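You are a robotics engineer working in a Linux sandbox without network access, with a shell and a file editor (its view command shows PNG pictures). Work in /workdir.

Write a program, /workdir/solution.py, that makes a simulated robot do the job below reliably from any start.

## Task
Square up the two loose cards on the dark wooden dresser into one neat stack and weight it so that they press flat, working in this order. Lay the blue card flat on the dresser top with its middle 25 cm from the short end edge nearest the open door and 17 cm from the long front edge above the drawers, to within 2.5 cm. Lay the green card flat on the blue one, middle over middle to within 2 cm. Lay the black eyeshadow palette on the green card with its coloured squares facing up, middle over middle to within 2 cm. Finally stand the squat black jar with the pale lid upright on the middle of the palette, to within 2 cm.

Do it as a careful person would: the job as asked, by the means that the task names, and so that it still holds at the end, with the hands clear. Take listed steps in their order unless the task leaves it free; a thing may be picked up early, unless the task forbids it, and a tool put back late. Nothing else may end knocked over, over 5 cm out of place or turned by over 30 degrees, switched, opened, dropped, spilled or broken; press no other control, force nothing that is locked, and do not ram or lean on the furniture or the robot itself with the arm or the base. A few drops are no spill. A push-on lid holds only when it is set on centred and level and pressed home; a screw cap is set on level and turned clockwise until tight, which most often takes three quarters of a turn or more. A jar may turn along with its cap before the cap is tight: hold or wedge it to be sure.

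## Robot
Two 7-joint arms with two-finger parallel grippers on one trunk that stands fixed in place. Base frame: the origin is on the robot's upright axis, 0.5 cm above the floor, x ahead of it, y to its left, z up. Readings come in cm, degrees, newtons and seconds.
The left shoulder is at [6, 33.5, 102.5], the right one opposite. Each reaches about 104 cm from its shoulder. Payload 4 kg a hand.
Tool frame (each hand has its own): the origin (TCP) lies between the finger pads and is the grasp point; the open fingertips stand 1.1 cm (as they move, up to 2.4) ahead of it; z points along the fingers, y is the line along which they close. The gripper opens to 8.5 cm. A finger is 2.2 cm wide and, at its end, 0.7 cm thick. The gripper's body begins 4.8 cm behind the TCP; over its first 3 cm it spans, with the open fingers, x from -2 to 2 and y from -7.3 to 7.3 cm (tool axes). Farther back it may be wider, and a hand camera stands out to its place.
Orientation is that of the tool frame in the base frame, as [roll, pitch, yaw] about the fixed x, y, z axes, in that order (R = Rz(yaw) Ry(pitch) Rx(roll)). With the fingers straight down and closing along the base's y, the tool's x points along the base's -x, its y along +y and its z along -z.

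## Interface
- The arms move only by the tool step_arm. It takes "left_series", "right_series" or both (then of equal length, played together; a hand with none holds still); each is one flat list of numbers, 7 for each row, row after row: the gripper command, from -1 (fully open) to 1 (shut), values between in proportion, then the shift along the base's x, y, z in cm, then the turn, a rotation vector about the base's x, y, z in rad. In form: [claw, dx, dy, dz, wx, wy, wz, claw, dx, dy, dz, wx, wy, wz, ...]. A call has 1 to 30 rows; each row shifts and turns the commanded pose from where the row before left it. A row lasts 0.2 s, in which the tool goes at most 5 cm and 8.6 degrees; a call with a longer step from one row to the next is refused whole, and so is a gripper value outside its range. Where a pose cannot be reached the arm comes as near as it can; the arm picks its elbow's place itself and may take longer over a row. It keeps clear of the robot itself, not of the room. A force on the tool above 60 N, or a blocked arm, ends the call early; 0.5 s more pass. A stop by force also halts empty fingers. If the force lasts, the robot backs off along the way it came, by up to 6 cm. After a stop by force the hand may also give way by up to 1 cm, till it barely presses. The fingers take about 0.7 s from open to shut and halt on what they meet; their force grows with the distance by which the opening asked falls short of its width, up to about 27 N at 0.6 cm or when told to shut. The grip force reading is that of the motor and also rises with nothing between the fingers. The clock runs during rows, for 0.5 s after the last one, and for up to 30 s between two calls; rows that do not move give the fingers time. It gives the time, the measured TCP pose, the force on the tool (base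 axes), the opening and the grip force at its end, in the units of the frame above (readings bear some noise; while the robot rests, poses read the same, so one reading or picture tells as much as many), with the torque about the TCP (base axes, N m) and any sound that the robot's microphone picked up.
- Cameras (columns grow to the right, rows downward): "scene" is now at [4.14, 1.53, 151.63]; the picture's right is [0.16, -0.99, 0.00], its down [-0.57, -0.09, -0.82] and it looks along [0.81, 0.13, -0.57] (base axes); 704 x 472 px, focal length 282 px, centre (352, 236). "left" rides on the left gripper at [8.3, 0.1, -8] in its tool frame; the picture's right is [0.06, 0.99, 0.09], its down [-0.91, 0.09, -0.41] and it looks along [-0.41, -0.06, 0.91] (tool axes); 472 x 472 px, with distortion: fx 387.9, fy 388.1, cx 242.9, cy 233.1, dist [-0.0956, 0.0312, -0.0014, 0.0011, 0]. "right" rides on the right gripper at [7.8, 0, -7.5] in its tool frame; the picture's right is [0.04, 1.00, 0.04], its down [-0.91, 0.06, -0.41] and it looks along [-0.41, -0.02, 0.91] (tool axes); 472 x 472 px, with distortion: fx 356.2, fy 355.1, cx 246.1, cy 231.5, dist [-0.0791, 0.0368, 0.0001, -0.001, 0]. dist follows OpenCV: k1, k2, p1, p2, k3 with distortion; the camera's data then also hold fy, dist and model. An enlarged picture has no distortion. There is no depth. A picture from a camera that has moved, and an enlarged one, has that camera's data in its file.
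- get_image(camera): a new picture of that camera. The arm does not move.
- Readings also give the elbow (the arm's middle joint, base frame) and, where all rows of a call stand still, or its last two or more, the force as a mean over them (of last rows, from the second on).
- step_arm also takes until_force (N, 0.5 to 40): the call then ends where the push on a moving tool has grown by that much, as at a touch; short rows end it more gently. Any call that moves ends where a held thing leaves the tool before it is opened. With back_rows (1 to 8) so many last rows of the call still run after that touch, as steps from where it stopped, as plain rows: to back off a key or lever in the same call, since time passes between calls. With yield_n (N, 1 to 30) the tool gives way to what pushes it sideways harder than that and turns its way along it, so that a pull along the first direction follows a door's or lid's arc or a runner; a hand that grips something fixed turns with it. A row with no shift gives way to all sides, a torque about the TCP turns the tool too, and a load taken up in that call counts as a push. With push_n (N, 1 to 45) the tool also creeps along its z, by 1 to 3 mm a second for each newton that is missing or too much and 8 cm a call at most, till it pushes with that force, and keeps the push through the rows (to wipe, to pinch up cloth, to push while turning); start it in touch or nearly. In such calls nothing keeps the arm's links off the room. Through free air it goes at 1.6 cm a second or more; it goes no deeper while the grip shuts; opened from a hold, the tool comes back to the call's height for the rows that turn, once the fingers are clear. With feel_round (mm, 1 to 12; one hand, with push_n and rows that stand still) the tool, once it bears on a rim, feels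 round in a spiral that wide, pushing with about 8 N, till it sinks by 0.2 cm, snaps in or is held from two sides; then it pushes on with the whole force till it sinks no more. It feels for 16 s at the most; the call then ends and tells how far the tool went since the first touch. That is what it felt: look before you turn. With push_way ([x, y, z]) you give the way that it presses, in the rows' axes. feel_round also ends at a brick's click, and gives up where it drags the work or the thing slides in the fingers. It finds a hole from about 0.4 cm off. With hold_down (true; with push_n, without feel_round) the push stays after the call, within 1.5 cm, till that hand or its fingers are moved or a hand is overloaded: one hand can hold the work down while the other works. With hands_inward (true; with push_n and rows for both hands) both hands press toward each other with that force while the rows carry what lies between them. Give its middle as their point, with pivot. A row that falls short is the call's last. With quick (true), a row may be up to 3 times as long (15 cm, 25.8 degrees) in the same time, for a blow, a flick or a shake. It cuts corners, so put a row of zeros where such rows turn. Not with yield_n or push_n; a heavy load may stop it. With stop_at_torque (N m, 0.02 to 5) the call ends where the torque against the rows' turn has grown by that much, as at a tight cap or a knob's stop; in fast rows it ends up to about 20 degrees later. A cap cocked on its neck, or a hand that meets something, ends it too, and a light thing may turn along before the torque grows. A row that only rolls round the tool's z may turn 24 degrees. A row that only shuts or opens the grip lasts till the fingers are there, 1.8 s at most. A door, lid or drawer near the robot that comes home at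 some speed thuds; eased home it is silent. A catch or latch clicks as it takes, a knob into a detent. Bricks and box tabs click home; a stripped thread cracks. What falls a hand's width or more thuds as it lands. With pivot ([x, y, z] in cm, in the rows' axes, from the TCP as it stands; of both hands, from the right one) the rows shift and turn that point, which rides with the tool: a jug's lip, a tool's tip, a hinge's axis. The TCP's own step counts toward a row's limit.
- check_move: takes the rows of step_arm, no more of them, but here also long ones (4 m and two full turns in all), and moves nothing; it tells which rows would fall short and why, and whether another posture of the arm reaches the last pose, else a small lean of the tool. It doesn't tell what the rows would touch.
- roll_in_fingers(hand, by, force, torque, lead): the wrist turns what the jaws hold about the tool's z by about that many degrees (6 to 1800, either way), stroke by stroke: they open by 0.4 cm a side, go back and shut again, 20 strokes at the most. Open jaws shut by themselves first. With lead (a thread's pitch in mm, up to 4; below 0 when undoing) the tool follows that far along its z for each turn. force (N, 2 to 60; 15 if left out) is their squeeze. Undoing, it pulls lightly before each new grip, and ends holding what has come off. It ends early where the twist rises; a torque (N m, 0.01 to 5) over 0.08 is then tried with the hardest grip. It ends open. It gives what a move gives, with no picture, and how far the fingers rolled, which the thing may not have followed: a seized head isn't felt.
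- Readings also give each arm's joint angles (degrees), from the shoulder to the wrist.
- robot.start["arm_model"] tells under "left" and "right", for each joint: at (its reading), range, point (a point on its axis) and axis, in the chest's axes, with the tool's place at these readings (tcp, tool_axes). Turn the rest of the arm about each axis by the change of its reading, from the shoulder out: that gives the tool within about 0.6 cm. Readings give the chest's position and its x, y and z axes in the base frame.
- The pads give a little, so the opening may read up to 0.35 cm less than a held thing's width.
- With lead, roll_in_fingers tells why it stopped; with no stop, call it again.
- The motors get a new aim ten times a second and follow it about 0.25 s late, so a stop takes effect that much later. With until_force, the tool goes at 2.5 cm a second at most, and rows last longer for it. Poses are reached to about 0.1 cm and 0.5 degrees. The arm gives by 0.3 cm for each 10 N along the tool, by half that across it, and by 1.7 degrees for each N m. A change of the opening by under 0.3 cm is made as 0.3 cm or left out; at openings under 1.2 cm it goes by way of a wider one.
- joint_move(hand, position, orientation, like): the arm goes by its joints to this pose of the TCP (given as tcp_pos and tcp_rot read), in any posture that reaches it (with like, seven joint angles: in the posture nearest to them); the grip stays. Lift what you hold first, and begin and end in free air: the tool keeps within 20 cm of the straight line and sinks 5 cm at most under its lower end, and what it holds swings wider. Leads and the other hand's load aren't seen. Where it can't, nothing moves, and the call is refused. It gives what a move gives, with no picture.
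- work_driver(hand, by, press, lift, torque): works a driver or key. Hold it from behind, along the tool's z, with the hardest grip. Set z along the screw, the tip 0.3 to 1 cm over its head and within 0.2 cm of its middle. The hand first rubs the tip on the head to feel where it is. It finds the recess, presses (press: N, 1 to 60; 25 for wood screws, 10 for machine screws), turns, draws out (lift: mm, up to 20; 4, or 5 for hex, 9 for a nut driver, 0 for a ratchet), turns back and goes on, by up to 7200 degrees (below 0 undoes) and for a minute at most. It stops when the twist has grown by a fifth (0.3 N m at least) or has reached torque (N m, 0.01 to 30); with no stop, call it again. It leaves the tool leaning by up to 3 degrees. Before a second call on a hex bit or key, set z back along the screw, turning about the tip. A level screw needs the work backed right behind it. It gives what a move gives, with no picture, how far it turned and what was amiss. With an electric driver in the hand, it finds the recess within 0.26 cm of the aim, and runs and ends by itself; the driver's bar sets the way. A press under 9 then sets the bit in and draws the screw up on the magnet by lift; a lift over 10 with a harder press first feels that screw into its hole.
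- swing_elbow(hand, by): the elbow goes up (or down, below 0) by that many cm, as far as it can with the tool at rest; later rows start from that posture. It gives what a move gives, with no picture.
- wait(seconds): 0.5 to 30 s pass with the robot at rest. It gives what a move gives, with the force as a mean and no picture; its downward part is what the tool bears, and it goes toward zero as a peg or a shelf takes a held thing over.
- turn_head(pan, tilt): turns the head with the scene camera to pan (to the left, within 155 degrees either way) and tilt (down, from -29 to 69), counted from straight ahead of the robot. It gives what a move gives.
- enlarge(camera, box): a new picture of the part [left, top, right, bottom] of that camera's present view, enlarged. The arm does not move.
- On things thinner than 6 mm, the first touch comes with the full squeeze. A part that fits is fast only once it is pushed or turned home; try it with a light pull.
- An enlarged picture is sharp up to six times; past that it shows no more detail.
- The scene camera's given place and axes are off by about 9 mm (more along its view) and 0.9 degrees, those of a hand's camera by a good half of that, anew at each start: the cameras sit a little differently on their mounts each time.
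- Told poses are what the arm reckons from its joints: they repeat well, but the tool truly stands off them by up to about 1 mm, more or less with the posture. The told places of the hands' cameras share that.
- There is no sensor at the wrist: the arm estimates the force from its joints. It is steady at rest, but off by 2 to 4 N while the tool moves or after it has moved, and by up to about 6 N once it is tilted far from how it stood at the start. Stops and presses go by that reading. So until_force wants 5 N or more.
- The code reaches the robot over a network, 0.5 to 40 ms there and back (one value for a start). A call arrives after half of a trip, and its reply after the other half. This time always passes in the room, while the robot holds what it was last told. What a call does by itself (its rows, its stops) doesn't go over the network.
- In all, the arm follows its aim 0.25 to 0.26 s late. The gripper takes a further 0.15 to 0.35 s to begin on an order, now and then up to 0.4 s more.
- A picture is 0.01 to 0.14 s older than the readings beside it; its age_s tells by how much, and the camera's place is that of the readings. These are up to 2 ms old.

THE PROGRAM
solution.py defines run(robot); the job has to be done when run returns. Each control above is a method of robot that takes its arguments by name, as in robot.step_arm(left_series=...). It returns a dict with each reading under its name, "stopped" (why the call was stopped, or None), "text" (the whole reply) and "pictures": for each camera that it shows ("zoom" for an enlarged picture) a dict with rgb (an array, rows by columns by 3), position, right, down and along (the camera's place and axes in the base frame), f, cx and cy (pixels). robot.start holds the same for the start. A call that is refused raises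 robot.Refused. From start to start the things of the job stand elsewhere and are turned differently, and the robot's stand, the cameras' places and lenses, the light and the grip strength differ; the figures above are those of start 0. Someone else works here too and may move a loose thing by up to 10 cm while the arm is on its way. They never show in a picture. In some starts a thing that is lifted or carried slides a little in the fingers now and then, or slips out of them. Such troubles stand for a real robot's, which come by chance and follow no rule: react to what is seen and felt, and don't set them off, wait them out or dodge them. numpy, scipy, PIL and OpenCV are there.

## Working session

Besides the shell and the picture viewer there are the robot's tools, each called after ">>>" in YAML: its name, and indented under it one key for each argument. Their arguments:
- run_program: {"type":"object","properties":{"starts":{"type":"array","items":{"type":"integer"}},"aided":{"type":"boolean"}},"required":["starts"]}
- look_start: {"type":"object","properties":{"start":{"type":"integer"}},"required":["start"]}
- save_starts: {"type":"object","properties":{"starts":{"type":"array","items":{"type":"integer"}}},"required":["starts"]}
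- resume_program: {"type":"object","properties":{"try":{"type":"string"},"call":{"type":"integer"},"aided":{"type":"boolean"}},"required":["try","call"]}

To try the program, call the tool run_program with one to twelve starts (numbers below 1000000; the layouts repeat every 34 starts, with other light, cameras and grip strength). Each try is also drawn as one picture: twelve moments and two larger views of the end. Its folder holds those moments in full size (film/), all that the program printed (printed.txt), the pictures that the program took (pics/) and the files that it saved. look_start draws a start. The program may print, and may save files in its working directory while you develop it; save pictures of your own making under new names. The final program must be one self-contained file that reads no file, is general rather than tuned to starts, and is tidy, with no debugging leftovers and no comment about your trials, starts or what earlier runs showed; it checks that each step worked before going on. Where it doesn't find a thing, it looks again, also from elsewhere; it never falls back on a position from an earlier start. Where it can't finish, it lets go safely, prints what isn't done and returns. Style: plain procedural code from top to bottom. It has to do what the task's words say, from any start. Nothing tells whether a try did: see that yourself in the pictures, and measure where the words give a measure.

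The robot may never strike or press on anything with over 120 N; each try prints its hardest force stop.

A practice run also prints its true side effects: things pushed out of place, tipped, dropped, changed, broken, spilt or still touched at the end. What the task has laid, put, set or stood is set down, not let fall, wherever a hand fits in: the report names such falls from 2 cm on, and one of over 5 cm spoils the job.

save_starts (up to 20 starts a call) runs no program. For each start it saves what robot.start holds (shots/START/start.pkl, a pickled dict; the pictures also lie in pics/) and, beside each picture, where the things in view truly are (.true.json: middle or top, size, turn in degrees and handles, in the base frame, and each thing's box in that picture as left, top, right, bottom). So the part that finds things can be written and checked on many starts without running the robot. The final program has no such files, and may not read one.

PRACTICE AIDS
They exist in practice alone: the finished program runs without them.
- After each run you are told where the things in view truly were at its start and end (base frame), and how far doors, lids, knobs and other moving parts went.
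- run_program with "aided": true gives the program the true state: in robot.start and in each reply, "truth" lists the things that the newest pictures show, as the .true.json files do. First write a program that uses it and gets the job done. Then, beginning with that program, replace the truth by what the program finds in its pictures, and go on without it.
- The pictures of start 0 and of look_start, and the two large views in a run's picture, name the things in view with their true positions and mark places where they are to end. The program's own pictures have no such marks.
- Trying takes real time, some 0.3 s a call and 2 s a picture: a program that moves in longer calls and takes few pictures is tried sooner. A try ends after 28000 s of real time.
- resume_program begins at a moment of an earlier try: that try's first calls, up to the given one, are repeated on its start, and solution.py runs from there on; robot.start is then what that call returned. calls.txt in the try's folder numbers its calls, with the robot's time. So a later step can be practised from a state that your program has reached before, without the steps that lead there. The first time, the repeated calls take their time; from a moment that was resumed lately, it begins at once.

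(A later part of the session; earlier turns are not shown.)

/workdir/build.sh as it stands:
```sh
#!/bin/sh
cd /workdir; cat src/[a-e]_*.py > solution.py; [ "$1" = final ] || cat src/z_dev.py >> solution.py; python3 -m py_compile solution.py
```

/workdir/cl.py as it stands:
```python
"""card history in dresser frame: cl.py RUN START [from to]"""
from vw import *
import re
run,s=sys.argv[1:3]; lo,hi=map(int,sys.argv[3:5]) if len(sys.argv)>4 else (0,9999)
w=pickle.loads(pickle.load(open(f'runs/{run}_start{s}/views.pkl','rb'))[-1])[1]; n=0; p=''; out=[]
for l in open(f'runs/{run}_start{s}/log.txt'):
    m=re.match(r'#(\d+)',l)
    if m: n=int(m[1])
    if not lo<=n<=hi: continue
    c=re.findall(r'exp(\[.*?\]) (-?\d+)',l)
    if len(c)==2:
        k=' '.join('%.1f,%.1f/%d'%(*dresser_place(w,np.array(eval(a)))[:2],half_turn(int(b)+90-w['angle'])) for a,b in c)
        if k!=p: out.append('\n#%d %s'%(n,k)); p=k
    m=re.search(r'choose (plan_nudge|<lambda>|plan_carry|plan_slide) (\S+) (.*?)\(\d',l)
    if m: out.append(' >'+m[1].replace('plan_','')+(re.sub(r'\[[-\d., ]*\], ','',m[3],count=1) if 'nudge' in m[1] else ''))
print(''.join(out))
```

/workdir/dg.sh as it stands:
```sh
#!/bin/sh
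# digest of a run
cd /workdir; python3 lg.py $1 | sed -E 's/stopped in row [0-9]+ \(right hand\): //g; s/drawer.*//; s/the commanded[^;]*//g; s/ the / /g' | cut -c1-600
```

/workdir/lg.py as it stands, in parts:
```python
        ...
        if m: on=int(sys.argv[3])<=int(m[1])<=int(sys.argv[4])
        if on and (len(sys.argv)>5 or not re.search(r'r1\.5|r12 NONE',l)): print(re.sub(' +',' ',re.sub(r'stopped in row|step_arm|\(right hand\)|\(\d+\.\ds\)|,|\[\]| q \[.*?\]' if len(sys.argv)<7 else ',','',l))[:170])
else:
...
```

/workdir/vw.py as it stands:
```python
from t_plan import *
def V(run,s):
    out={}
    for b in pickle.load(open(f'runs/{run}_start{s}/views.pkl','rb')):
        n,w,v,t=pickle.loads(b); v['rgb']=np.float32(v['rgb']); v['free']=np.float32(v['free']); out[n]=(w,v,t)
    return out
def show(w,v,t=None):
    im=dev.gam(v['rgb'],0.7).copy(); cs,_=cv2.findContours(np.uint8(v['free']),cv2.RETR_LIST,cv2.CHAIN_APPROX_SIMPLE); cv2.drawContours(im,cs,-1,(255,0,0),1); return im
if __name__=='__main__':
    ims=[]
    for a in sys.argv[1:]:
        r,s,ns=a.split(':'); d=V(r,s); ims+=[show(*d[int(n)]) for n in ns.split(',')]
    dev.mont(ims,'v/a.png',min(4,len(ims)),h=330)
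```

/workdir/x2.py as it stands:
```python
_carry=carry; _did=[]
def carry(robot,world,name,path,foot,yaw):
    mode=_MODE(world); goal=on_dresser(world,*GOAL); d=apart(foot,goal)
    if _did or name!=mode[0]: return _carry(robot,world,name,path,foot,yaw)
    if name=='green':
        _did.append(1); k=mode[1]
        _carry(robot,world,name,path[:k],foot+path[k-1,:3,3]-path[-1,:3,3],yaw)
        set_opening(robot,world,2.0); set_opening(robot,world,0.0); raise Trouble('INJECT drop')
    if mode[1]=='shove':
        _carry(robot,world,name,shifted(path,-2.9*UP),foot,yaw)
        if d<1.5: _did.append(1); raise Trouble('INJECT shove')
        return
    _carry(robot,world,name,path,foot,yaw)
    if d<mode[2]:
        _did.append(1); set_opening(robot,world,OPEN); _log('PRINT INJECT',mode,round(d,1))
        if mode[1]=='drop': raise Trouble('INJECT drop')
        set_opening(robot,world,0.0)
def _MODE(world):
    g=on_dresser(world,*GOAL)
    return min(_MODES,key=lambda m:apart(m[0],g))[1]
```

>>> run_program:
  starts: [53,57,83,64,60]
  aided: true

```text
start 53: the program ran to its end; ended at 429 s after 222 calls; force stops 0; side effects: none; picture: runs/025_start53/film.png
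truly, at the start (base frame, cm): expired card middle [71.0, -0.7, 78.3], turned -134.0 degrees; expired card middle [75.8, 5.6, 78.3], turned -131.0 degrees; eyeshadow palette middle [89.8, -23.2, 78.9], turned -136.0 degrees; body butter jar middle [71.1, -11.5, 81.7], turned -116.0 degrees; lid middle [71.1, -11.5, 84.7], turned -116.0 degrees; lipstick middle [81.5, 11.5, 82.9], turned -148.0 degrees; lipstick pouch middle [80.7, 11.2, 81.2], turned -148.0 degrees; shower cap middle [88.7, 17.8, 82.9], turned -134.0 degrees; hair tint bowl middle [89.0, 17.8, 81.1], turned -134.0 degrees
truly, at the end (base frame, cm): expired card middle [86.5, -11.7, 78.3], turned -65.0 degrees; expired card middle [86.5, -11.6, 78.4], turned -66.0 degrees; eyeshadow palette middle [86.5, -11.5, 79.1], turned -156.0 degrees; body butter jar middle [86.4, -11.6, 83.2], turned -120.0 degrees
truly, parts that move: dresser top left drawer slides from 0 (shut) to 306 (open) mm: 0 at the start, 0 to 0 on the way, 0 at the end; dresser middle left drawer slides from 0 (shut) to 306 (open) mm: 0 at the start, 0 to 0 on the way, 0 at the end
Done
goal [ 86.4 -11.8  78.3]

start 57: the program ran to its end; ended at 542 s after 307 calls; force stops 1, the hardest at 60 N; side effects: none; picture: runs/025_start57/film.png
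truly, at the start (base frame, cm): expired card middle [67.3, 6.3, 78.3], turned -131.0 degrees; expired card middle [70.5, 12.3, 78.3], turned -127.0 degrees; eyeshadow palette middle [86.4, -13.5, 78.9], turned -125.0 degrees; body butter jar middle [65.2, -5.7, 81.7], turned -111.0 degrees; lid middle [65.2, -5.7, 84.7], turned -111.0 degrees; lipstick middle [77.4, 17.2, 82.9], turned -105.0 degrees; lipstick pouch middle [77.0, 16.4, 81.2], turned -105.0 degrees
truly, at the end (base frame, cm): expired card middle [82.8, -3.9, 78.3], turned -65.0 degrees; expired card middle [82.3, -4.1, 78.4], turned -65.0 degrees; eyeshadow palette middle [82.2, -4.2, 79.1], turned -154.0 degrees; body butter jar middle [82.1, -4.4, 83.2], turned -114.0 degrees
truly, parts that move: dresser top left drawer slides from 0 (shut) to 306 (open) mm: 0 at the start, 0 to 0 on the way, 0 at the end; dresser middle left drawer slides from 0 (shut) to 306 (open) mm: 0 at the start, 0 to 0 on the way, 0 at the end
Done
goal [83.  -4.2 78.3]

start 83: the program ran to its end; ended at 208 s after 114 calls; force stops 0; side effects: none; picture: runs/025_start83/film.png
truly, at the start (base frame, cm): expired card middle [66.3, -1.6, 78.3], turned -135.0 degrees; expired card middle [72.9, 2.8, 78.3], turned -138.0 degrees; eyeshadow palette middle [84.6, -20.9, 78.9], turned -138.0 degrees; body butter jar middle [62.7, -14.0, 81.6], turned -145.0 degrees; lid middle [62.7, -14.0, 84.7], turned -145.0 degrees; lipstick middle [80.5, 4.5, 82.9], turned -136.0 degrees; lipstick pouch middle [79.8, 4.1, 81.1], turned -136.0 degrees; shower cap middle [85.0, 13.5, 82.9], turned -138.0 degrees; hair tint bowl middle [85.3, 13.6, 81.0], turned -138.0 degrees; body lotion tube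 middle [89.0, 3.2, 87.5], turned -165.0 degrees
truly, at the end (base frame, cm): expired card middle [80.0, -15.6, 78.3], turned -49.0 degrees; expired card middle [67.8, 4.6, 78.3], turned -109.0 degrees; eyeshadow palette middle [84.6, -20.9, 78.9], turned -138.0 degrees; body butter jar middle [62.7, -14.0, 81.6], turned -145.0 degrees; lid middle [62.7, -14.0, 84.7], turned -145.0 degrees
truly, parts that move: dresser top left drawer slides from 0 (shut) to 306 (open) mm: 0 at the start, 0 to 0 on the way, 0 at the end; dresser middle left drawer slides from 0 (shut) to 306 (open) mm: 0 at the start, 0 to 0 on the way, 0 at the end
Not done: blue, green, palette, jar not in place.
goal [ 80.4 -15.8  78.2]

start 64: the program ran to its end; ended at 254 s after 142 calls; force stops 0; side effects: none; picture: runs/025_start64/film.png
truly, at the start (base frame, cm): expired card middle [67.2, 3.1, 77.1], turned -137.0 degrees; expired card middle [73.4, 7.7, 77.1], turned -133.0 degrees; eyeshadow palette middle [85.5, -22.1, 77.7], turned -127.0 degrees; body butter jar middle [66.8, -10.5, 80.5], turned -131.0 degrees; lipstick middle [78.5, 12.9, 81.7], turned -131.0 degrees; lipstick pouch middle [77.8, 12.5, 80.0], turned -131.0 degrees; lid middle [66.8, -10.5, 83.5], turned -131.0 degrees; shower cap middle [84.7, 19.2, 81.7], turned -133.0 degrees; body lotion tube middle [86.1, 5.9, 86.3], turned -133.0 degrees; hair tint bowl middle [85.0, 19.3, 79.9], turned -133.0 degrees
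truly, at the end (base frame, cm): expired card middle [83.0, -10.4, 77.1], turned -64.0 degrees; expired card middle [82.8, -10.3, 77.2], turned -63.0 degrees; eyeshadow palette middle [82.8, -10.4, 77.9], turned -153.0 degrees; body butter jar middle [82.9, -10.4, 82.0], turned -136.0 degrees
truly, parts that move: dresser top left drawer slides from 0 (shut) to 306 (open) mm: 0 at the start, 0 to 0 on the way, 0 at the end; dresser middle left drawer slides from 0 (shut) to 306 (open) mm: 0 at the start, 0 to 0 on the way, 0 at the end
Done
goal [ 82.9 -10.4  77.1]

start 60: the program ran to its end; ended at 301 s after 175 calls; force stops 0; side effects: none; picture: runs/025_start60/film.png
truly, at the start (base frame, cm): expired card middle [71.0, 4.6, 77.3], turned -129.0 degrees; expired card middle [75.5, 9.1, 77.3], turned -131.0 degrees; eyeshadow palette middle [84.3, -17.5, 77.9], turned -131.0 degrees; body butter jar middle [71.1, -9.1, 80.6], turned -136.0 degrees; lid middle [71.1, -9.1, 83.7], turned -136.0 degrees; lipstick middle [84.1, 11.6, 81.9], turned -115.0 degrees; shower cap middle [86.1, 22.4, 81.9], turned -144.0 degrees; lipstick pouch middle [83.6, 11.0, 80.1], turned -115.0 degrees; hair tint bowl middle [86.4, 22.4, 80.0], turned -144.0 degrees
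truly, at the end (base frame, cm): expired card middle [87.0, -7.1, 77.3], turned -93.0 degrees; expired card middle [86.8, -6.9, 77.4], turned -93.0 degrees; eyeshadow palette middle [86.9, -6.8, 78.1], turned 177.0 degrees; body butter jar middle [86.8, -6.9, 82.1], turned -139.0 degrees
truly, parts that move: dresser top left drawer slides from 0 (shut) to 306 (open) mm: 0 at the start, 0 to 0 on the way, 0 at the end; dresser middle left drawer slides from 0 (shut) to 306 (open) mm: 0 at the start, 0 to 0 on the way, 0 at the end
Done
goal [87.  -7.4 77.2]
```

```bash
cd /workdir && ./dg.sh 025; ./build.sh
```

```text
53 | #24 blue: blue is not where it was.; #46 blue: blue is not where it was.; #176 INJECT ('jar', 'drop', 7.8) 7.7; #176 jar: INJECT drop.; 
57 | #57 blue: force on tool passed its limit at 60 N (the ; #189 jar: INJECT shove.; #223 blue: jar had to be set aside.; #255 palette: jar had to be set aside.; 
60 | #46 blue: jar had to be set aside.; #90 green: INJECT drop.; 
64 | #40 green: green is not where it was.; #70 green: INJECT drop.; 
83 | #83 blue: hand fell short.; #90 blue: hand fell short.; #97 blue: hand fell short.; #104 blue: hand fell short.; #111 blue: hand fell short.; #114 Not done: blue, green, palette, jar not in place.; 
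```

```bash
cd /workdir; python3 lg.py 025 57 47 59 x y | grep -vE "enlarge|r1 |r12 " | sed -E 's/ eye.*//; s/step_arm //; s/.until_force./u/; s/stopped in row//' | cut -c1-135; python3 cl.py 025 83; echo;  python3 lg.py 025 83 74 84 x y | grep -vE "enlarge|r1 " | sed -E 's/ eye.*//; s/step_arm //; s/.until_force./u/; s/stopped in row//' | cut -c1-135
```

```text
#47 102.5 3 [] [80.51 -3.13 92.7] F [-1.8 -1.8 0.8] w 8.51 0.1 q [ 15 61 -24 37 26 61 -10] 
#48 get_image exp[82.1 -4.0 78.3] -74/90 exp[70.5 12.3 78.3] -127/90
 find right blue r13 ok score 0.99 [82.09 -4.08 78.34] 16.2 sup 1.00 seen 1.00 sc 1.003 (0.4s)
 choose plan_transfer 1.12 ['palette' [83.0 -4.2 78.3] 30.7 0 0 24 0.0 0.4] (0.0s)
 choose plan_stack 1.12 [10] (0.0s)
 choose plan_slide 1.67 ['blue' [83.0 -4.2 78.3] 30.7 0.0 0.0] (0.0s)
#50 105.5 2 [] [84.5 -3.32 91.85] F [-0.4 -0.8 -0.1] w 8.51 0.0 q [ 17 62 -20 37 28 52 -19] 
#51 109.0 8 [u] [84.77 -3.38 84.48] F [0.1 -0.5 0.4] w 8.51 0.0 q [ 17 68 -19 36 27 50 -19] 
#52 get_image exp[82.1 -4.0 78.3] -74/90 exp[70.5 12.3 78.3] -127/90
 find right blue r2 ok score 0.93 [82.08 -4.08 78.34] 16.3 sup 1.00 seen 0.74 sc 1.002 (0.2s)
#54 112.7 1 [] [84.75 -3.39 84.48] F [-0.3 -1.2 0.6] w 3.84 0.1 q [ 17 69 -19 35 27 51 -19] 
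#55 114.4 3 [u] [84.6 -3.32 81.87] F [-1.8 -0.7 0.6] w 3.84 0.0 q [ 16 70 -21 37 30 48 -21] 
#56 117.4 18 [u] [84.66 -3.27 80.89] F [-1.9 -1.1 1.5] w 3.84 0.0 q [ 17 71 -20 38 30 46 -21]  12 (right hand): the force on the tool c
 touch_down -0.04 (3.8s)
#57 119.7 13 ['push_n'] [84.68 -2.27 80.92] F [-0.9 -1.1 0.4] w 3.84 0.2 q [ 16 72 -23 36 30 47 -14]  10 (right hand): the force on the
PRINT At the blue:  10 (right hand): the force on the tool passed its limit at 60 N (the readings are from after the stop); the command
#58 120.8 1 [] [84.71 -2.22 80.89] F [-0.6 -1.7 0.1] w 5.84 0.0 q [ 16 72 -23 36 30 47 -14] {'stops so far': '1 the hardest at 60 N'}
#59 122.3 4 [] [81.55 -3.53 92.32] F [-0.9 -0.2 0.8] w 5.84 0.0 q [ 15 59 -23 43 27 53 -14] {'stops so far': '1 the hardest at 60 N'}

#4 5.1,15.8/3 6.1,23.7/0 >slide
#35 24.6,16.8/89 6.1,23.7/0 >slide
#51 24.6,16.8/89 2.0,21.3/26 >slide
#64 24.6,16.8/89 1.5,21.1/29 >slide
#77 24.6,16.8/89 1.4,21.1/29 >slide >slide >slide >slide >slide

#74 147.5 5 [] [70.08 4.18 91.12] F [-0.1 -0.1 -0.4] w 3.81 0.0 q [ 48 66 69 40 119 -82 -174] 
#75 148.2 1 [] [70.36 4.05 91.92] F [-0.7 -0.4 -0.2] w 3.81 0.1 q [ 48 66 70 38 119 -83 -175] 
#76 149.8 3 [] [64.14 4.37 92.63] F [-1.3 -0.6 -0.1] w 8.49 0.0 q [ 63 56 68 72 116 -65 -145] 
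#77 get_image exp[80.0 -15.6 78.3] -49/90 exp[67.8 4.6 78.3] -109/90
 find right green r13 ok score 0.98 [67.79 4.64 78.22] 161.4 sup 1.00 seen 1.00 sc 1.011 (0.4s)
 find scene blue r12 ok score 0.78 [ 81.84 -17.59 78.22] 39.1 sup 0.93 seen 0.59 sc 1.016 (0.4s)
#79 153.4 1 [] [64.28 4.29 92.5] F [-1.8 -0.1 0.1] w 8.49 0.0 q [ 62 56 68 72 116 -65 -145] 
#80 get_image exp[80.0 -15.6 78.3] -49/90 exp[67.8 4.6 78.3] -109/90
 find right green r13 ok score 0.98 [67.82 4.63 78.22] 161.3 sup 1.00 seen 1.00 sc 1.011 (0.4s)
 choose plan_transfer 2.39 ['palette' [80.4 -15.8 78.2] 41.3 0 0 24 2.0 0.4] (0.0s)
 choose plan_stack 0.62 [28] (0.0s)
 choose plan_slide 1.15 ['blue' [80.4 -15.8 78.2] 41.3 0.0 0.0] (2.3s)
#82 160.7 9 [] [72.83 -7.67 92.05] F [-0.6 -1.1 1.0] w 8.49 0.0 q [ 56 79 107 66 92 -84 -175] {'right hand out of reach approached as f
#83 161.4 4 [] [72.83 -7.67 92.09] F [-0.5 -1.3 0.8] w 8.49 0.1 q [ 56 79 107 66 92 -84 -175] {'right hand out of reach approached as f
PRINT At the blue: the hand fell short.
#84 162.2 1 [] [72.83 -7.67 92.1] F [-0.6 -1.2 1.0] w 8.49 0.0 q [ 56 79 107 66 92 -84 -175] 
```

```bash
cd /workdir && wc -l src/*.py && cat src/a_head.py && cat src/d_move.py
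```

```text
  190 src/a_head.py
  299 src/b_see.py
  340 src/c_plan.py
  276 src/d_move.py
  269 src/e_job.py
   59 src/z_dev.py
 1433 total
"""Stack the blue card, the green card, the palette and the jar on the dresser.

The right arm does the work. Lengths are in cm and angles in degrees, in the base frame.
Places on the dresser are (u, v): u from its short end edge, v from its long front edge.
All that is known about the scene is kept in the dict `world`.
"""
import itertools

import cv2
import numpy as np
from scipy.ndimage import gaussian_filter1d, map_coordinates
from scipy.optimize import least_squares
from scipy.spatial.transform import Rotation

UP = np.array([0.0, 0.0, 1.0])
GOAL = (25.0, 17.0)
ORDER = ("blue", "green", "palette", "jar")
CARDS = ORDER[:2]
NEAT = {"blue": 1.0, "green": 1.3, "palette": 1.0, "jar": 1.0}  # farther off, a thing is placed anew
CLOSE = 1.6  # this near will do for a thing that is covered, or after many attempts

# Length, width and height of the things; the pictures refine the first two.
SIZE = {"blue": (8.56, 5.4, 0.08), "green": (8.56, 5.4, 0.08),
        "palette": (10.0, 6.0, 1.3), "jar": (7.6, 7.6, 7.1)}
LID_RADIUS, LID_HEIGHT = 3.64, 1.7
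PAN_PITCH, PAN_SIZE = (2.27, 2.58), (2.0, 2.28)

# The right arm.
SHOULDER = np.array([6.0, -33.3, 102.5])
UPPER_ARM, FOREARM, HAND = 42.08, 31.43, 30.95
EASY_REACH = 70.0
OPEN = 8.5
HOVER = 11.0

# The back and the far part of the dresser, which the hand keeps out of: u from, to; v from, to; height.
KEEP_OUT = ((-6, 11, 30.5, 42, 9.5),    # low toiletries
            (11, 21, 24.3, 42, 19),     # tall toiletries
            (20.6, 23, 24.3, 42, 100),  # the mirror's post
            (-10, 150, 41, 60, 100),    # the mirror and the wall
            (44, 53, 27, 42, 8),        # basket
            (53, 150, 0, 42, 36))       # bags
POUCH = ((3.1, 5.9), (2.4, 9.1))  # radius and height of the pouch by the cards, and of the lipstick in it
AMPLE, ENOUGH = 1.0, 0.3  # the room that a plan aims for, and the least that it may have


class Trouble(Exception):
    """A step did not go as planned."""


# ---------------------------------------------------------------- geometry

def heading(angle):
    return np.array([np.cos(np.radians(angle)), np.sin(np.radians(angle)), 0.0])


def spin(angle):
    return np.column_stack([heading(angle), heading(angle + 90), UP])


def half_turn(angle):
    """The smallest turn that does the same to a thing whose two ends are alike."""
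    return (angle + 90) % 180 - 90


def apart(a, b):
    return float(np.hypot(a[0] - b[0], a[1] - b[1]))


def bearing(point):
    """The direction from the shoulder to a point."""
    return float(np.degrees(np.arctan2(point[1] - SHOULDER[1], point[0] - SHOULDER[0])))


def hand_poses(points, azimuth, tilt, roll=0.0, offset=(0.0, 0.0, 0.0)):
    """Tool poses (n x 4 x 4) that bring the tool's point `offset` to the given points.

    The fingers lean by tilt from straight down toward azimuth; at roll 0 the camera is on top.
    """
    points = np.atleast_2d(points)
    azimuth, tilt, roll, _ = np.broadcast_arrays(azimuth, tilt, roll, points[:, 0])
    angles = np.column_stack([azimuth, 180 - tilt, 180 + roll])
    poses = np.tile(np.eye(4), (len(angles), 1, 1))
    poses[:, :3, :3] = Rotation.from_euler("ZYZ", angles, degrees=True).as_matrix()
    poses[:, :3, 3] = points - (poses[:, :3, :3] @ np.asarray(offset)[..., None])[..., 0]
    return poses


def shifted(poses, by):
    poses = np.array(poses, ndmin=3)
    poses[:, :3, 3] += by
    return poses


def transform(poses, points):
    """Points in tool axes, as they lie in the base frame at each pose."""
    return points @ np.swapaxes(poses[..., :3, :3], -1, -2) + poses[..., None, :3, 3]


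def steps_between(poses):
    """The shifts and rotation vectors from each pose to the next."""
    turns = poses[1:, :3, :3] @ np.swapaxes(poses[:-1, :3, :3], 1, 2)
    return np.diff(poses[:, :3, 3], axis=0), Rotation.from_matrix(turns).as_rotvec()


def subdivide(poses, step, turn):
    """The same path in steps of at most `step` cm and `turn` degrees."""
    parts = [poses[:1]]
    for pose, shift, rotation in zip(poses, *steps_between(poses)):
        count = int(max(np.linalg.norm(shift) / step, np.degrees(np.linalg.norm(rotation)) / turn)) + 1
        share = np.arange(1, count + 1)[:, None] / count
        part = shifted([pose] * count, share * shift)
        part[:, :3, :3] = Rotation.from_rotvec(share * rotation).as_matrix() @ pose[:3, :3]
        parts.append(part)
    return np.concatenate(parts)


def to_wrist(poses):
    return poses[:, :3, 3] - HAND * poses[:, :3, 2] - SHOULDER


def least_tilt(points, azimuth, least, roll=0.0, offset=(0.0, 0.0, 0.0)):
    """The smallest tilts at which the arm reaches these points with ease."""
    tilts = np.arange(least, 62, 0.5)
    arms = to_wrist(hand_poses(SHOULDER, 0.0, tilts, roll, offset))
    turns = Rotation.from_rotvec(np.outer(azimuth, UP), degrees=True).as_matrix()
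    wrists = np.atleast_2d(points)[:, None] - SHOULDER + arms @ np.swapaxes(turns, 1, 2)
    return tilts[np.argmin(np.maximum(np.linalg.norm(wrists, axis=-1), EASY_REACH), axis=1)]


def postures(poses, swivel=30.0):
    """Joint angles for tool poses, with the elbow up and swung outward by swivel."""
    wrist = to_wrist(poses)
    reach = np.linalg.norm(wrist, axis=1, keepdims=True)
    line = wrist / reach
    hinge = Rotation.from_rotvec(line * swivel, degrees=True).apply(np.cross(UP, line))
    hinge /= np.linalg.norm(hinge, axis=1, keepdims=True)
    bend = np.arccos(np.clip((reach ** 2 - UPPER_ARM ** 2 - FOREARM ** 2) / (2 * UPPER_ARM * FOREARM), -1, 1))
    upper = Rotation.from_rotvec(-hinge * np.arcsin(FOREARM * np.sin(bend) / reach)).apply(line)
    shoulder = Rotation.from_matrix(np.stack([np.cross(hinge, upper), hinge, upper], axis=-1))
    forearm = shoulder * Rotation.from_rotvec(bend * [0, 1, 0])
    hand = forearm.inv() * Rotation.from_matrix(poses[:, :3, :3] @ spin(180))
    angles = np.hstack([shoulder.as_euler("ZYZ"), bend, hand.as_euler("ZYZ")])
    return np.degrees(angles) * [1, 1, -1, 1, -1, 1, -1]


def tip_length(opening):
    """How far the fingertips stand ahead of the TCP."""
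    return np.sqrt(5.715 ** 2 - (opening / 2 - 0.55) ** 2) - 3.295


def finger_points(opening, side):
    """Points on the hull of one finger and its links, in tool axes."""
    tip, inner, knuckle = tip_length(opening), opening / 2, 6.4 + 0.9 * opening / OPEN
    profile = [(1.1, inner, tip), (1.1, inner + 0.7, tip), (1.1, inner + 1.4, tip - 1.2),
               (1.1, inner, tip - 3.7), (1.95, inner + 1.7, tip - 3.8),
               *np.linspace((1.5, inner + 2.2, tip - 3.8), (1.5, knuckle, -5.6), 5),
               (1.5, knuckle, -7.6), (1.95, 0.6, -4.8)]
    return np.array([(sign * x, side * y, z) for x, y, z in profile for sign in (-1, 1)])


def on_dresser(world, u, v):
    return np.append(world["corner"], world["top"]) + spin(world["angle"]) @ [u, v, 0.0]


def dresser_place(world, points):
    """(u, v, height over the top) of points."""
    return (points - on_dresser(world, 0, 0)) @ spin(world["angle"])


def tool_pose(world):
    pose = np.eye(4)
    pose[:3, :3] = Rotation.from_euler("xyz", world["reading"]["right_tcp_rot"], degrees=True).as_matrix()
    pose[:3, 3] = world["reading"]["right_tcp_pos"]
    return pose


def top_of(world, name):
    return world["things"][name]["foot"] + UP * SIZE[name][2]


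def footprint(name, foot, yaw):
    """Points round a thing's foot, and its middle."""
    if name == "jar":
        rim = np.array([heading(angle) for angle in range(0, 360, 20)]) * SIZE[name][0] / 2
    else:
        rim = np.array([(x, y, 0) for x in np.linspace(-0.5, 0.5, 7) for y in np.linspace(-0.5, 0.5, 5)
                        if max(abs(x), abs(y)) == 0.5]) * SIZE[name]
    return foot + np.vstack([rim, np.zeros(3)]) @ spin(yaw).T


# ---------------------------------------------------------------- moving

def follow(robot, world, poses, openings, step=3.0, **options):
    """Move the right hand through the poses. Returns why it was stopped, or None."""
    poses = np.concatenate([[tool_pose(world)], np.array(poses, ndmin=3)])
    rows = []
    for k, opening in enumerate(np.broadcast_to(openings, len(poses) - 1)):
        shifts, turns = steps_between(subdivide(poses[k:k + 2], step, min(8.0, 5 * step)))
        rows += [[1 - 2 * opening / OPEN, *shift, *turn] for shift, turn in zip(shifts, turns)]
    for first in range(0, len(rows), 30):
        world["reading"] = robot.step_arm(right_series=np.ravel(rows[first:first + 30]).tolist(), **options)
        if world["reading"]["stopped"]:
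            break
    return world["reading"]["stopped"]


def move(robot, world, poses, openings, step=3.0, **options):
    """Follow the poses, and make sure that the hand arrives."""
    for _ in range(2):
        stopped = follow(robot, world, poses, openings, step, **options)
        if stopped:
            raise Trouble(stopped)
        poses, openings = np.array(poses, ndmin=3)[-1], np.ravel(openings)[-1]
        shift, turn = steps_between(np.array([tool_pose(world), poses]))
        if np.linalg.norm(shift) < 0.7 and np.degrees(np.linalg.norm(turn)) < 4:
            return
        if np.linalg.norm(world["reading"]["right_wrist_force"]) > 16:
            break
    raise Trouble("the hand fell short")


def set_opening(robot, world, opening):
    """Open or shut the fingers, and return how far apart they end."""
    world["reading"] = robot.step_arm(right_series=[float(1 - 2 * opening / OPEN), 0, 0, 0, 0, 0, 0])
    return world["reading"]["right_width"]


def swing_to(robot, world, pose, hand="right", like=None):
    """Go by the joints to a pose in free air, into a posture with the elbow up."""
    angles = Rotation.from_matrix(pose[:3, :3]).as_euler("xyz", degrees=True)
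    world["reading"] = robot.joint_move(hand=hand, position=pose[:3, 3].tolist(), orientation=angles.tolist(),
                                        like=like or postures(pose[None])[0].tolist())


def rest_pose():
    """The right hand's place off the dresser and out of the head camera's way."""
    return hand_poses([46.0, -38.0, 104.0], 0.0, 15.0)[0]


def travel(robot, world, pose, opening):
    """Take the empty hand to a pose over the dresser, round whatever stands between."""
    here = tool_pose(world)
    widest = max(opening, world["reading"]["right_width"])

    def plan_detour(world, size):
        ends = np.array([here, pose])
        detour = shifted(ends, size * (0.6 * UP - heading(bearing(pose[:3, 3]))))
        path = np.array([here, *detour, pose]) if size else ends
        at_ends = min(AMPLE, hand_room(world, ends[:1], widest), hand_room(world, ends[1:], widest))
        return hand_room(world, path, widest) + AMPLE - at_ends + 0.2, path

    room, _, path = choose(world, plan_detour, [[0], [5], [12], [20]])
    if room < 0:
        raise Trouble("the way is blocked")
    move(robot, world, path[1:], opening, 3.5)


def touch_down(robot, world, pose, opening, early):
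    """Lower the hand till it bears on something, which is expected at pose. Returns by how much sooner."""
    for _ in range(3):
        stopped = follow(robot, world, shifted(pose, -1.7 * UP), opening, 0.15, until_force=6)
        sooner = tool_pose(world)[2, 3] - pose[2, 3]
        if not stopped:
            raise Trouble("the hand met nothing")
        if "force" not in stopped:
            raise Trouble(stopped)
        if sooner < early:
            break
    return sooner


def withdraw(robot, world):
    """Set down what the hand may hold, let go and back off into free air."""
    pose, width = tool_pose(world), world["reading"]["right_width"]
    fingers = pose[:3, 2]
    if world["reading"]["right_grasp_force"] > 10 and width > 2:
        follow(robot, world, shifted(pose, (world["top"] + 1 - pose[2, 3]) * UP), 0.0, 0.2, until_force=6)
    opening = min(OPEN, width + 2.0)
    set_opening(robot, world, opening)
    if fingers[2] > -0.3:
        follow(robot, world, shifted(tool_pose(world), -5 * fingers), opening, 1.0)
    rise = world["top"] + HOVER + 3 - tool_pose(world)[2, 3]
    if rise > 0:
        follow(robot, world, shifted(tool_pose(world), rise * (UP - 0.3 * heading(bearing(pose[:3, 3])))), opening)
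    if fingers[2] > -0.3 or world["reading"]["right_elbow"][2] < SHOULDER[2]:
        follow(robot, world, shifted(tool_pose(world), 6 * (UP - heading(bearing(pose[:3, 3])))), opening)
        try:
            swing_to(robot, world, rest_pose())
        except robot.Refused:
            follow(robot, world, rest_pose(), opening)


# ---------------------------------------------------------------- looking

def hand_view(robot, world):
    return make_view(world, robot.get_image(camera="right"), "right")


def head_view(robot, world, point, spread):
    """An enlarged picture from the head, `spread` cm to either side of a point."""
    whole = world["head"]
    size = np.array(whole["rgb"].shape[1::-1])
    half = size / size[0] * min(whole["f"] * spread / np.linalg.norm(point - whole["position"]), size[0] / 2)
    middle = np.clip(project(world, whole, point), half, size - half)
    box = np.round([*(middle - half), *(middle + half)]).astype(int).tolist()
    return make_view(world, robot.enlarge(camera="scene", box=box), "scene")


def survey(robot, world, pan):
    """Find the cards and the dresser's corner, and calibrate the cameras on the cards."""
    world["reading"] = robot.turn_head(pan=pan, tilt=45)
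    world["head"] = make_view(world, robot.get_image(camera="scene"), "scene")
    world.pop("corner", None)
    ahead = 78 * heading(pan) + UP * world["top"]
    wide = head_view(robot, world, ahead, 45)
    world["things"] = {name: find(world, wide, name, ahead, 35) for name in CARDS}
    if not all(world["things"].values()):
        raise Trouble("the cards are not in sight")
    between = np.mean([card["foot"] for card in world["things"].values()], axis=0)
    _, world["angle"], world["corner"] = find_dresser(world, [wide], between)

    views = [head_view(robot, world, on_dresser(world, 20, 15), 34)]
    _, world["pouch"] = find_pouch(world, views)
    front = on_dresser(world, 13, 10)
    for point, distance, swing, tilt, roll in ((front, 36, 0, 22, 0), (between, 26, 30, 35, 0),
                                               (between, 29, 0, 22, -60), (between, 26, -30, 35, 0),
                                               (between, 29, 0, 26, 55), (front, 36, -15, 22, 25)):
        options = [(point, distance, swing, tilt + more, roll) for more in (0, 8, 16)]
        room, _, pose = choose(world, plan_view, options)
        if room >= ENOUGH:
            move(robot, world, [pose[0]] * 3, OPEN, 4.0)
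            views.append(hand_view(robot, world))

    sightings = []
    for view, (name, card) in itertools.product(views, world["things"].items()):
        found = find(world, view, name, card["foot"], 8)
        if found:
            yaw = card["yaw"] + half_turn(found["yaw"] - card["yaw"])
            sightings.append((view, name, fit_outline(world, view, name, found["foot"], yaw)))
    if len(sightings) < 10:
        raise Trouble("the cards were seen in too few views")
    calibrate(world, sightings)
    score, world["angle"], world["corner"] = find_dresser(world, views, np.append(between[:2], world["top"]))
    if score < 0.25:
        raise Trouble("the dresser's edges are not clear")
    score, world["pouch"] = find_pouch(world, views)
    if score < 0.2:
        raise Trouble("the pouch by the cards is not in sight")
    for name in ORDER[2:]:
        sights = (find(world, view, name, on_dresser(world, 24, 12), 26) for view in (views[0], views[-1]))
        world["things"][name] = next(filter(None, sights), None)
        if not world["things"][name]:
            raise Trouble(f"the {name} is not in sight")


def support_height(world, name, foot):
    """The height of what a thing stands on at that place."""
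    under = [top_of(world, other)[2] for other in ORDER[:ORDER.index(name)]
             if apart(foot, world["things"][other]["foot"]) < 4.5]
    return max([world["top"], *under])


def note(world, name, found):
    foot = np.append(found["foot"][:2], support_height(world, name, found["foot"]))
    world["things"][name] = {"foot": foot, "yaw": found["yaw"]}


def covered(world, name):
    """Whether a later thing of the stack lies on this one."""
    thing = world["things"][name]
    later = loose_things(world, ORDER[:ORDER.index(name) + 1])
    return bool(np.any(gaps(world, footprint(name, thing["foot"], thing["yaw"]), later, level=True) < -0.3))


def cards_overlap(world):
    return covered(without(world, ORDER[2:]), "blue")


def glance(world, view, name, least):
    """Note a thing's place if the view clearly shows it over `least` cm from where it was.

    What lay under it is taken to have gone along, till that is seen in its turn.
    """
    foot, index = world["things"][name]["foot"], ORDER.index(name)
    view = behind(world, view, ORDER[index + 1:])
    share, support = (0.25, 0.85) if name == "palette" and covered(world, name) else (0.55, 0.75)
    for reach in (1.0, 12):
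        found = find(world, view, name, foot, reach, share)
        if found and found["support"] > support:
            if apart(found["foot"], foot) > least:
                for other in ORDER[:index + 1]:
                    if apart(world["things"][other]["foot"], foot) < 2:
                        note(world, other, found)
            return
    if name in CARDS and covered(world, name) and view["camera"] == "right":
        note(world, name, find_covered(world, view, name))


def look_round(robot, world, view, name):
    """Check on all the other things, from the head and in this view. Returns the farthest move seen."""
    before = dict(world["things"])
    for picture, least in ((head_view(robot, world, on_dresser(world, 22, 14), 36), 1.0), (view, 0.4)):
        for other in reversed(ORDER):
            if other != name:
                glance(world, picture, other, least)
    return max(apart(before[other]["foot"], world["things"][other]["foot"]) for other in ORDER)


def look_at(robot, world, name):
    """Find a thing, or what lies on it, with the hand camera; failing that, from the head and other sides."""
    while covered(world, name):
        name = ORDER[ORDER.index(name) + 1]
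    middle = on_dresser(world, 22, 14)
    for distance, swing in ((25, 0), (27, 0), (34, -20), (34, 25), (27, 10)):
        options = by_preference([top_of(world, name)], distance - 4 * (name == "jar") + np.array([0, 4, 10]),
                                swing + np.array([0, -15, 15]), (22, 32, 42), [0])
        room, _, pose = choose(world, plan_view, options)
        if room >= ENOUGH:
            travel(robot, world, pose[0], OPEN)
        view = hand_view(robot, world)
        expected = world["things"][name]["foot"]
        found = find(world, view, name, expected, 13)
        if found:
            note(world, name, found)
            foot = world["things"][name]["foot"]
            if found["seen"] > 0.75 and apart(foot, expected) < 4 and abs(foot[2] - expected[2]) < 0.5:
                look_round(robot, world, view, name)
                return
        else:
            travel(robot, world, rest_pose(), OPEN)
            found = find(world, head_view(robot, world, middle, 40), name, middle, 32)
            if found:
                note(world, name, found)
    if name != "jar":  # it may be hidden under the next thing
        note(world, name, world["things"][ORDER[ORDER.index(name) + 1]])
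    raise Trouble(f"the {name} is not in sight")


def in_hand(robot, world, name, grasp):
    """How far a held thing's foot is seen from where it should be, at `grasp` in tool axes."""
    view = hand_view(robot, world)
    if name == "jar":  # its lid is in front of the fingers
        view["free"][:] = 1
    foot = transform(tool_pose(world), grasp)[0]
    matches = [search(world, view, name, foot - sag * UP, 1.5) for sag in np.arange(0, 3.6, 0.5)]
    score, seen, _ = max(matches, key=lambda match: match[0])
    return seen - foot if score > 0.45 else np.zeros(3)


def confirm(robot, world, name, within):
    """Make sure, from close by, that a thing still lies where the hand is going.

    The fingers hide much of it, so a doubt that a look from above has since cleared is not raised again.
    """
    thing = world["things"][name]
    view = hand_view(robot, world)
    found = find(world, view, name, thing["foot"], 2, share=0.2)
    turned = found and name != "jar" and abs(half_turn(found["yaw"] - thing["yaw"])) > 5
    if not found or turned or apart(found["foot"], thing["foot"]) > within:
        if apart(world.pop("doubted", SHOULDER), thing["foot"]) > 0.4:
            world["doubted"] = thing["foot"]
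            raise Trouble(f"the {name} is not where it was")
    if look_round(robot, world, view, name) > 1.5:
        raise Trouble("something has been moved")
```

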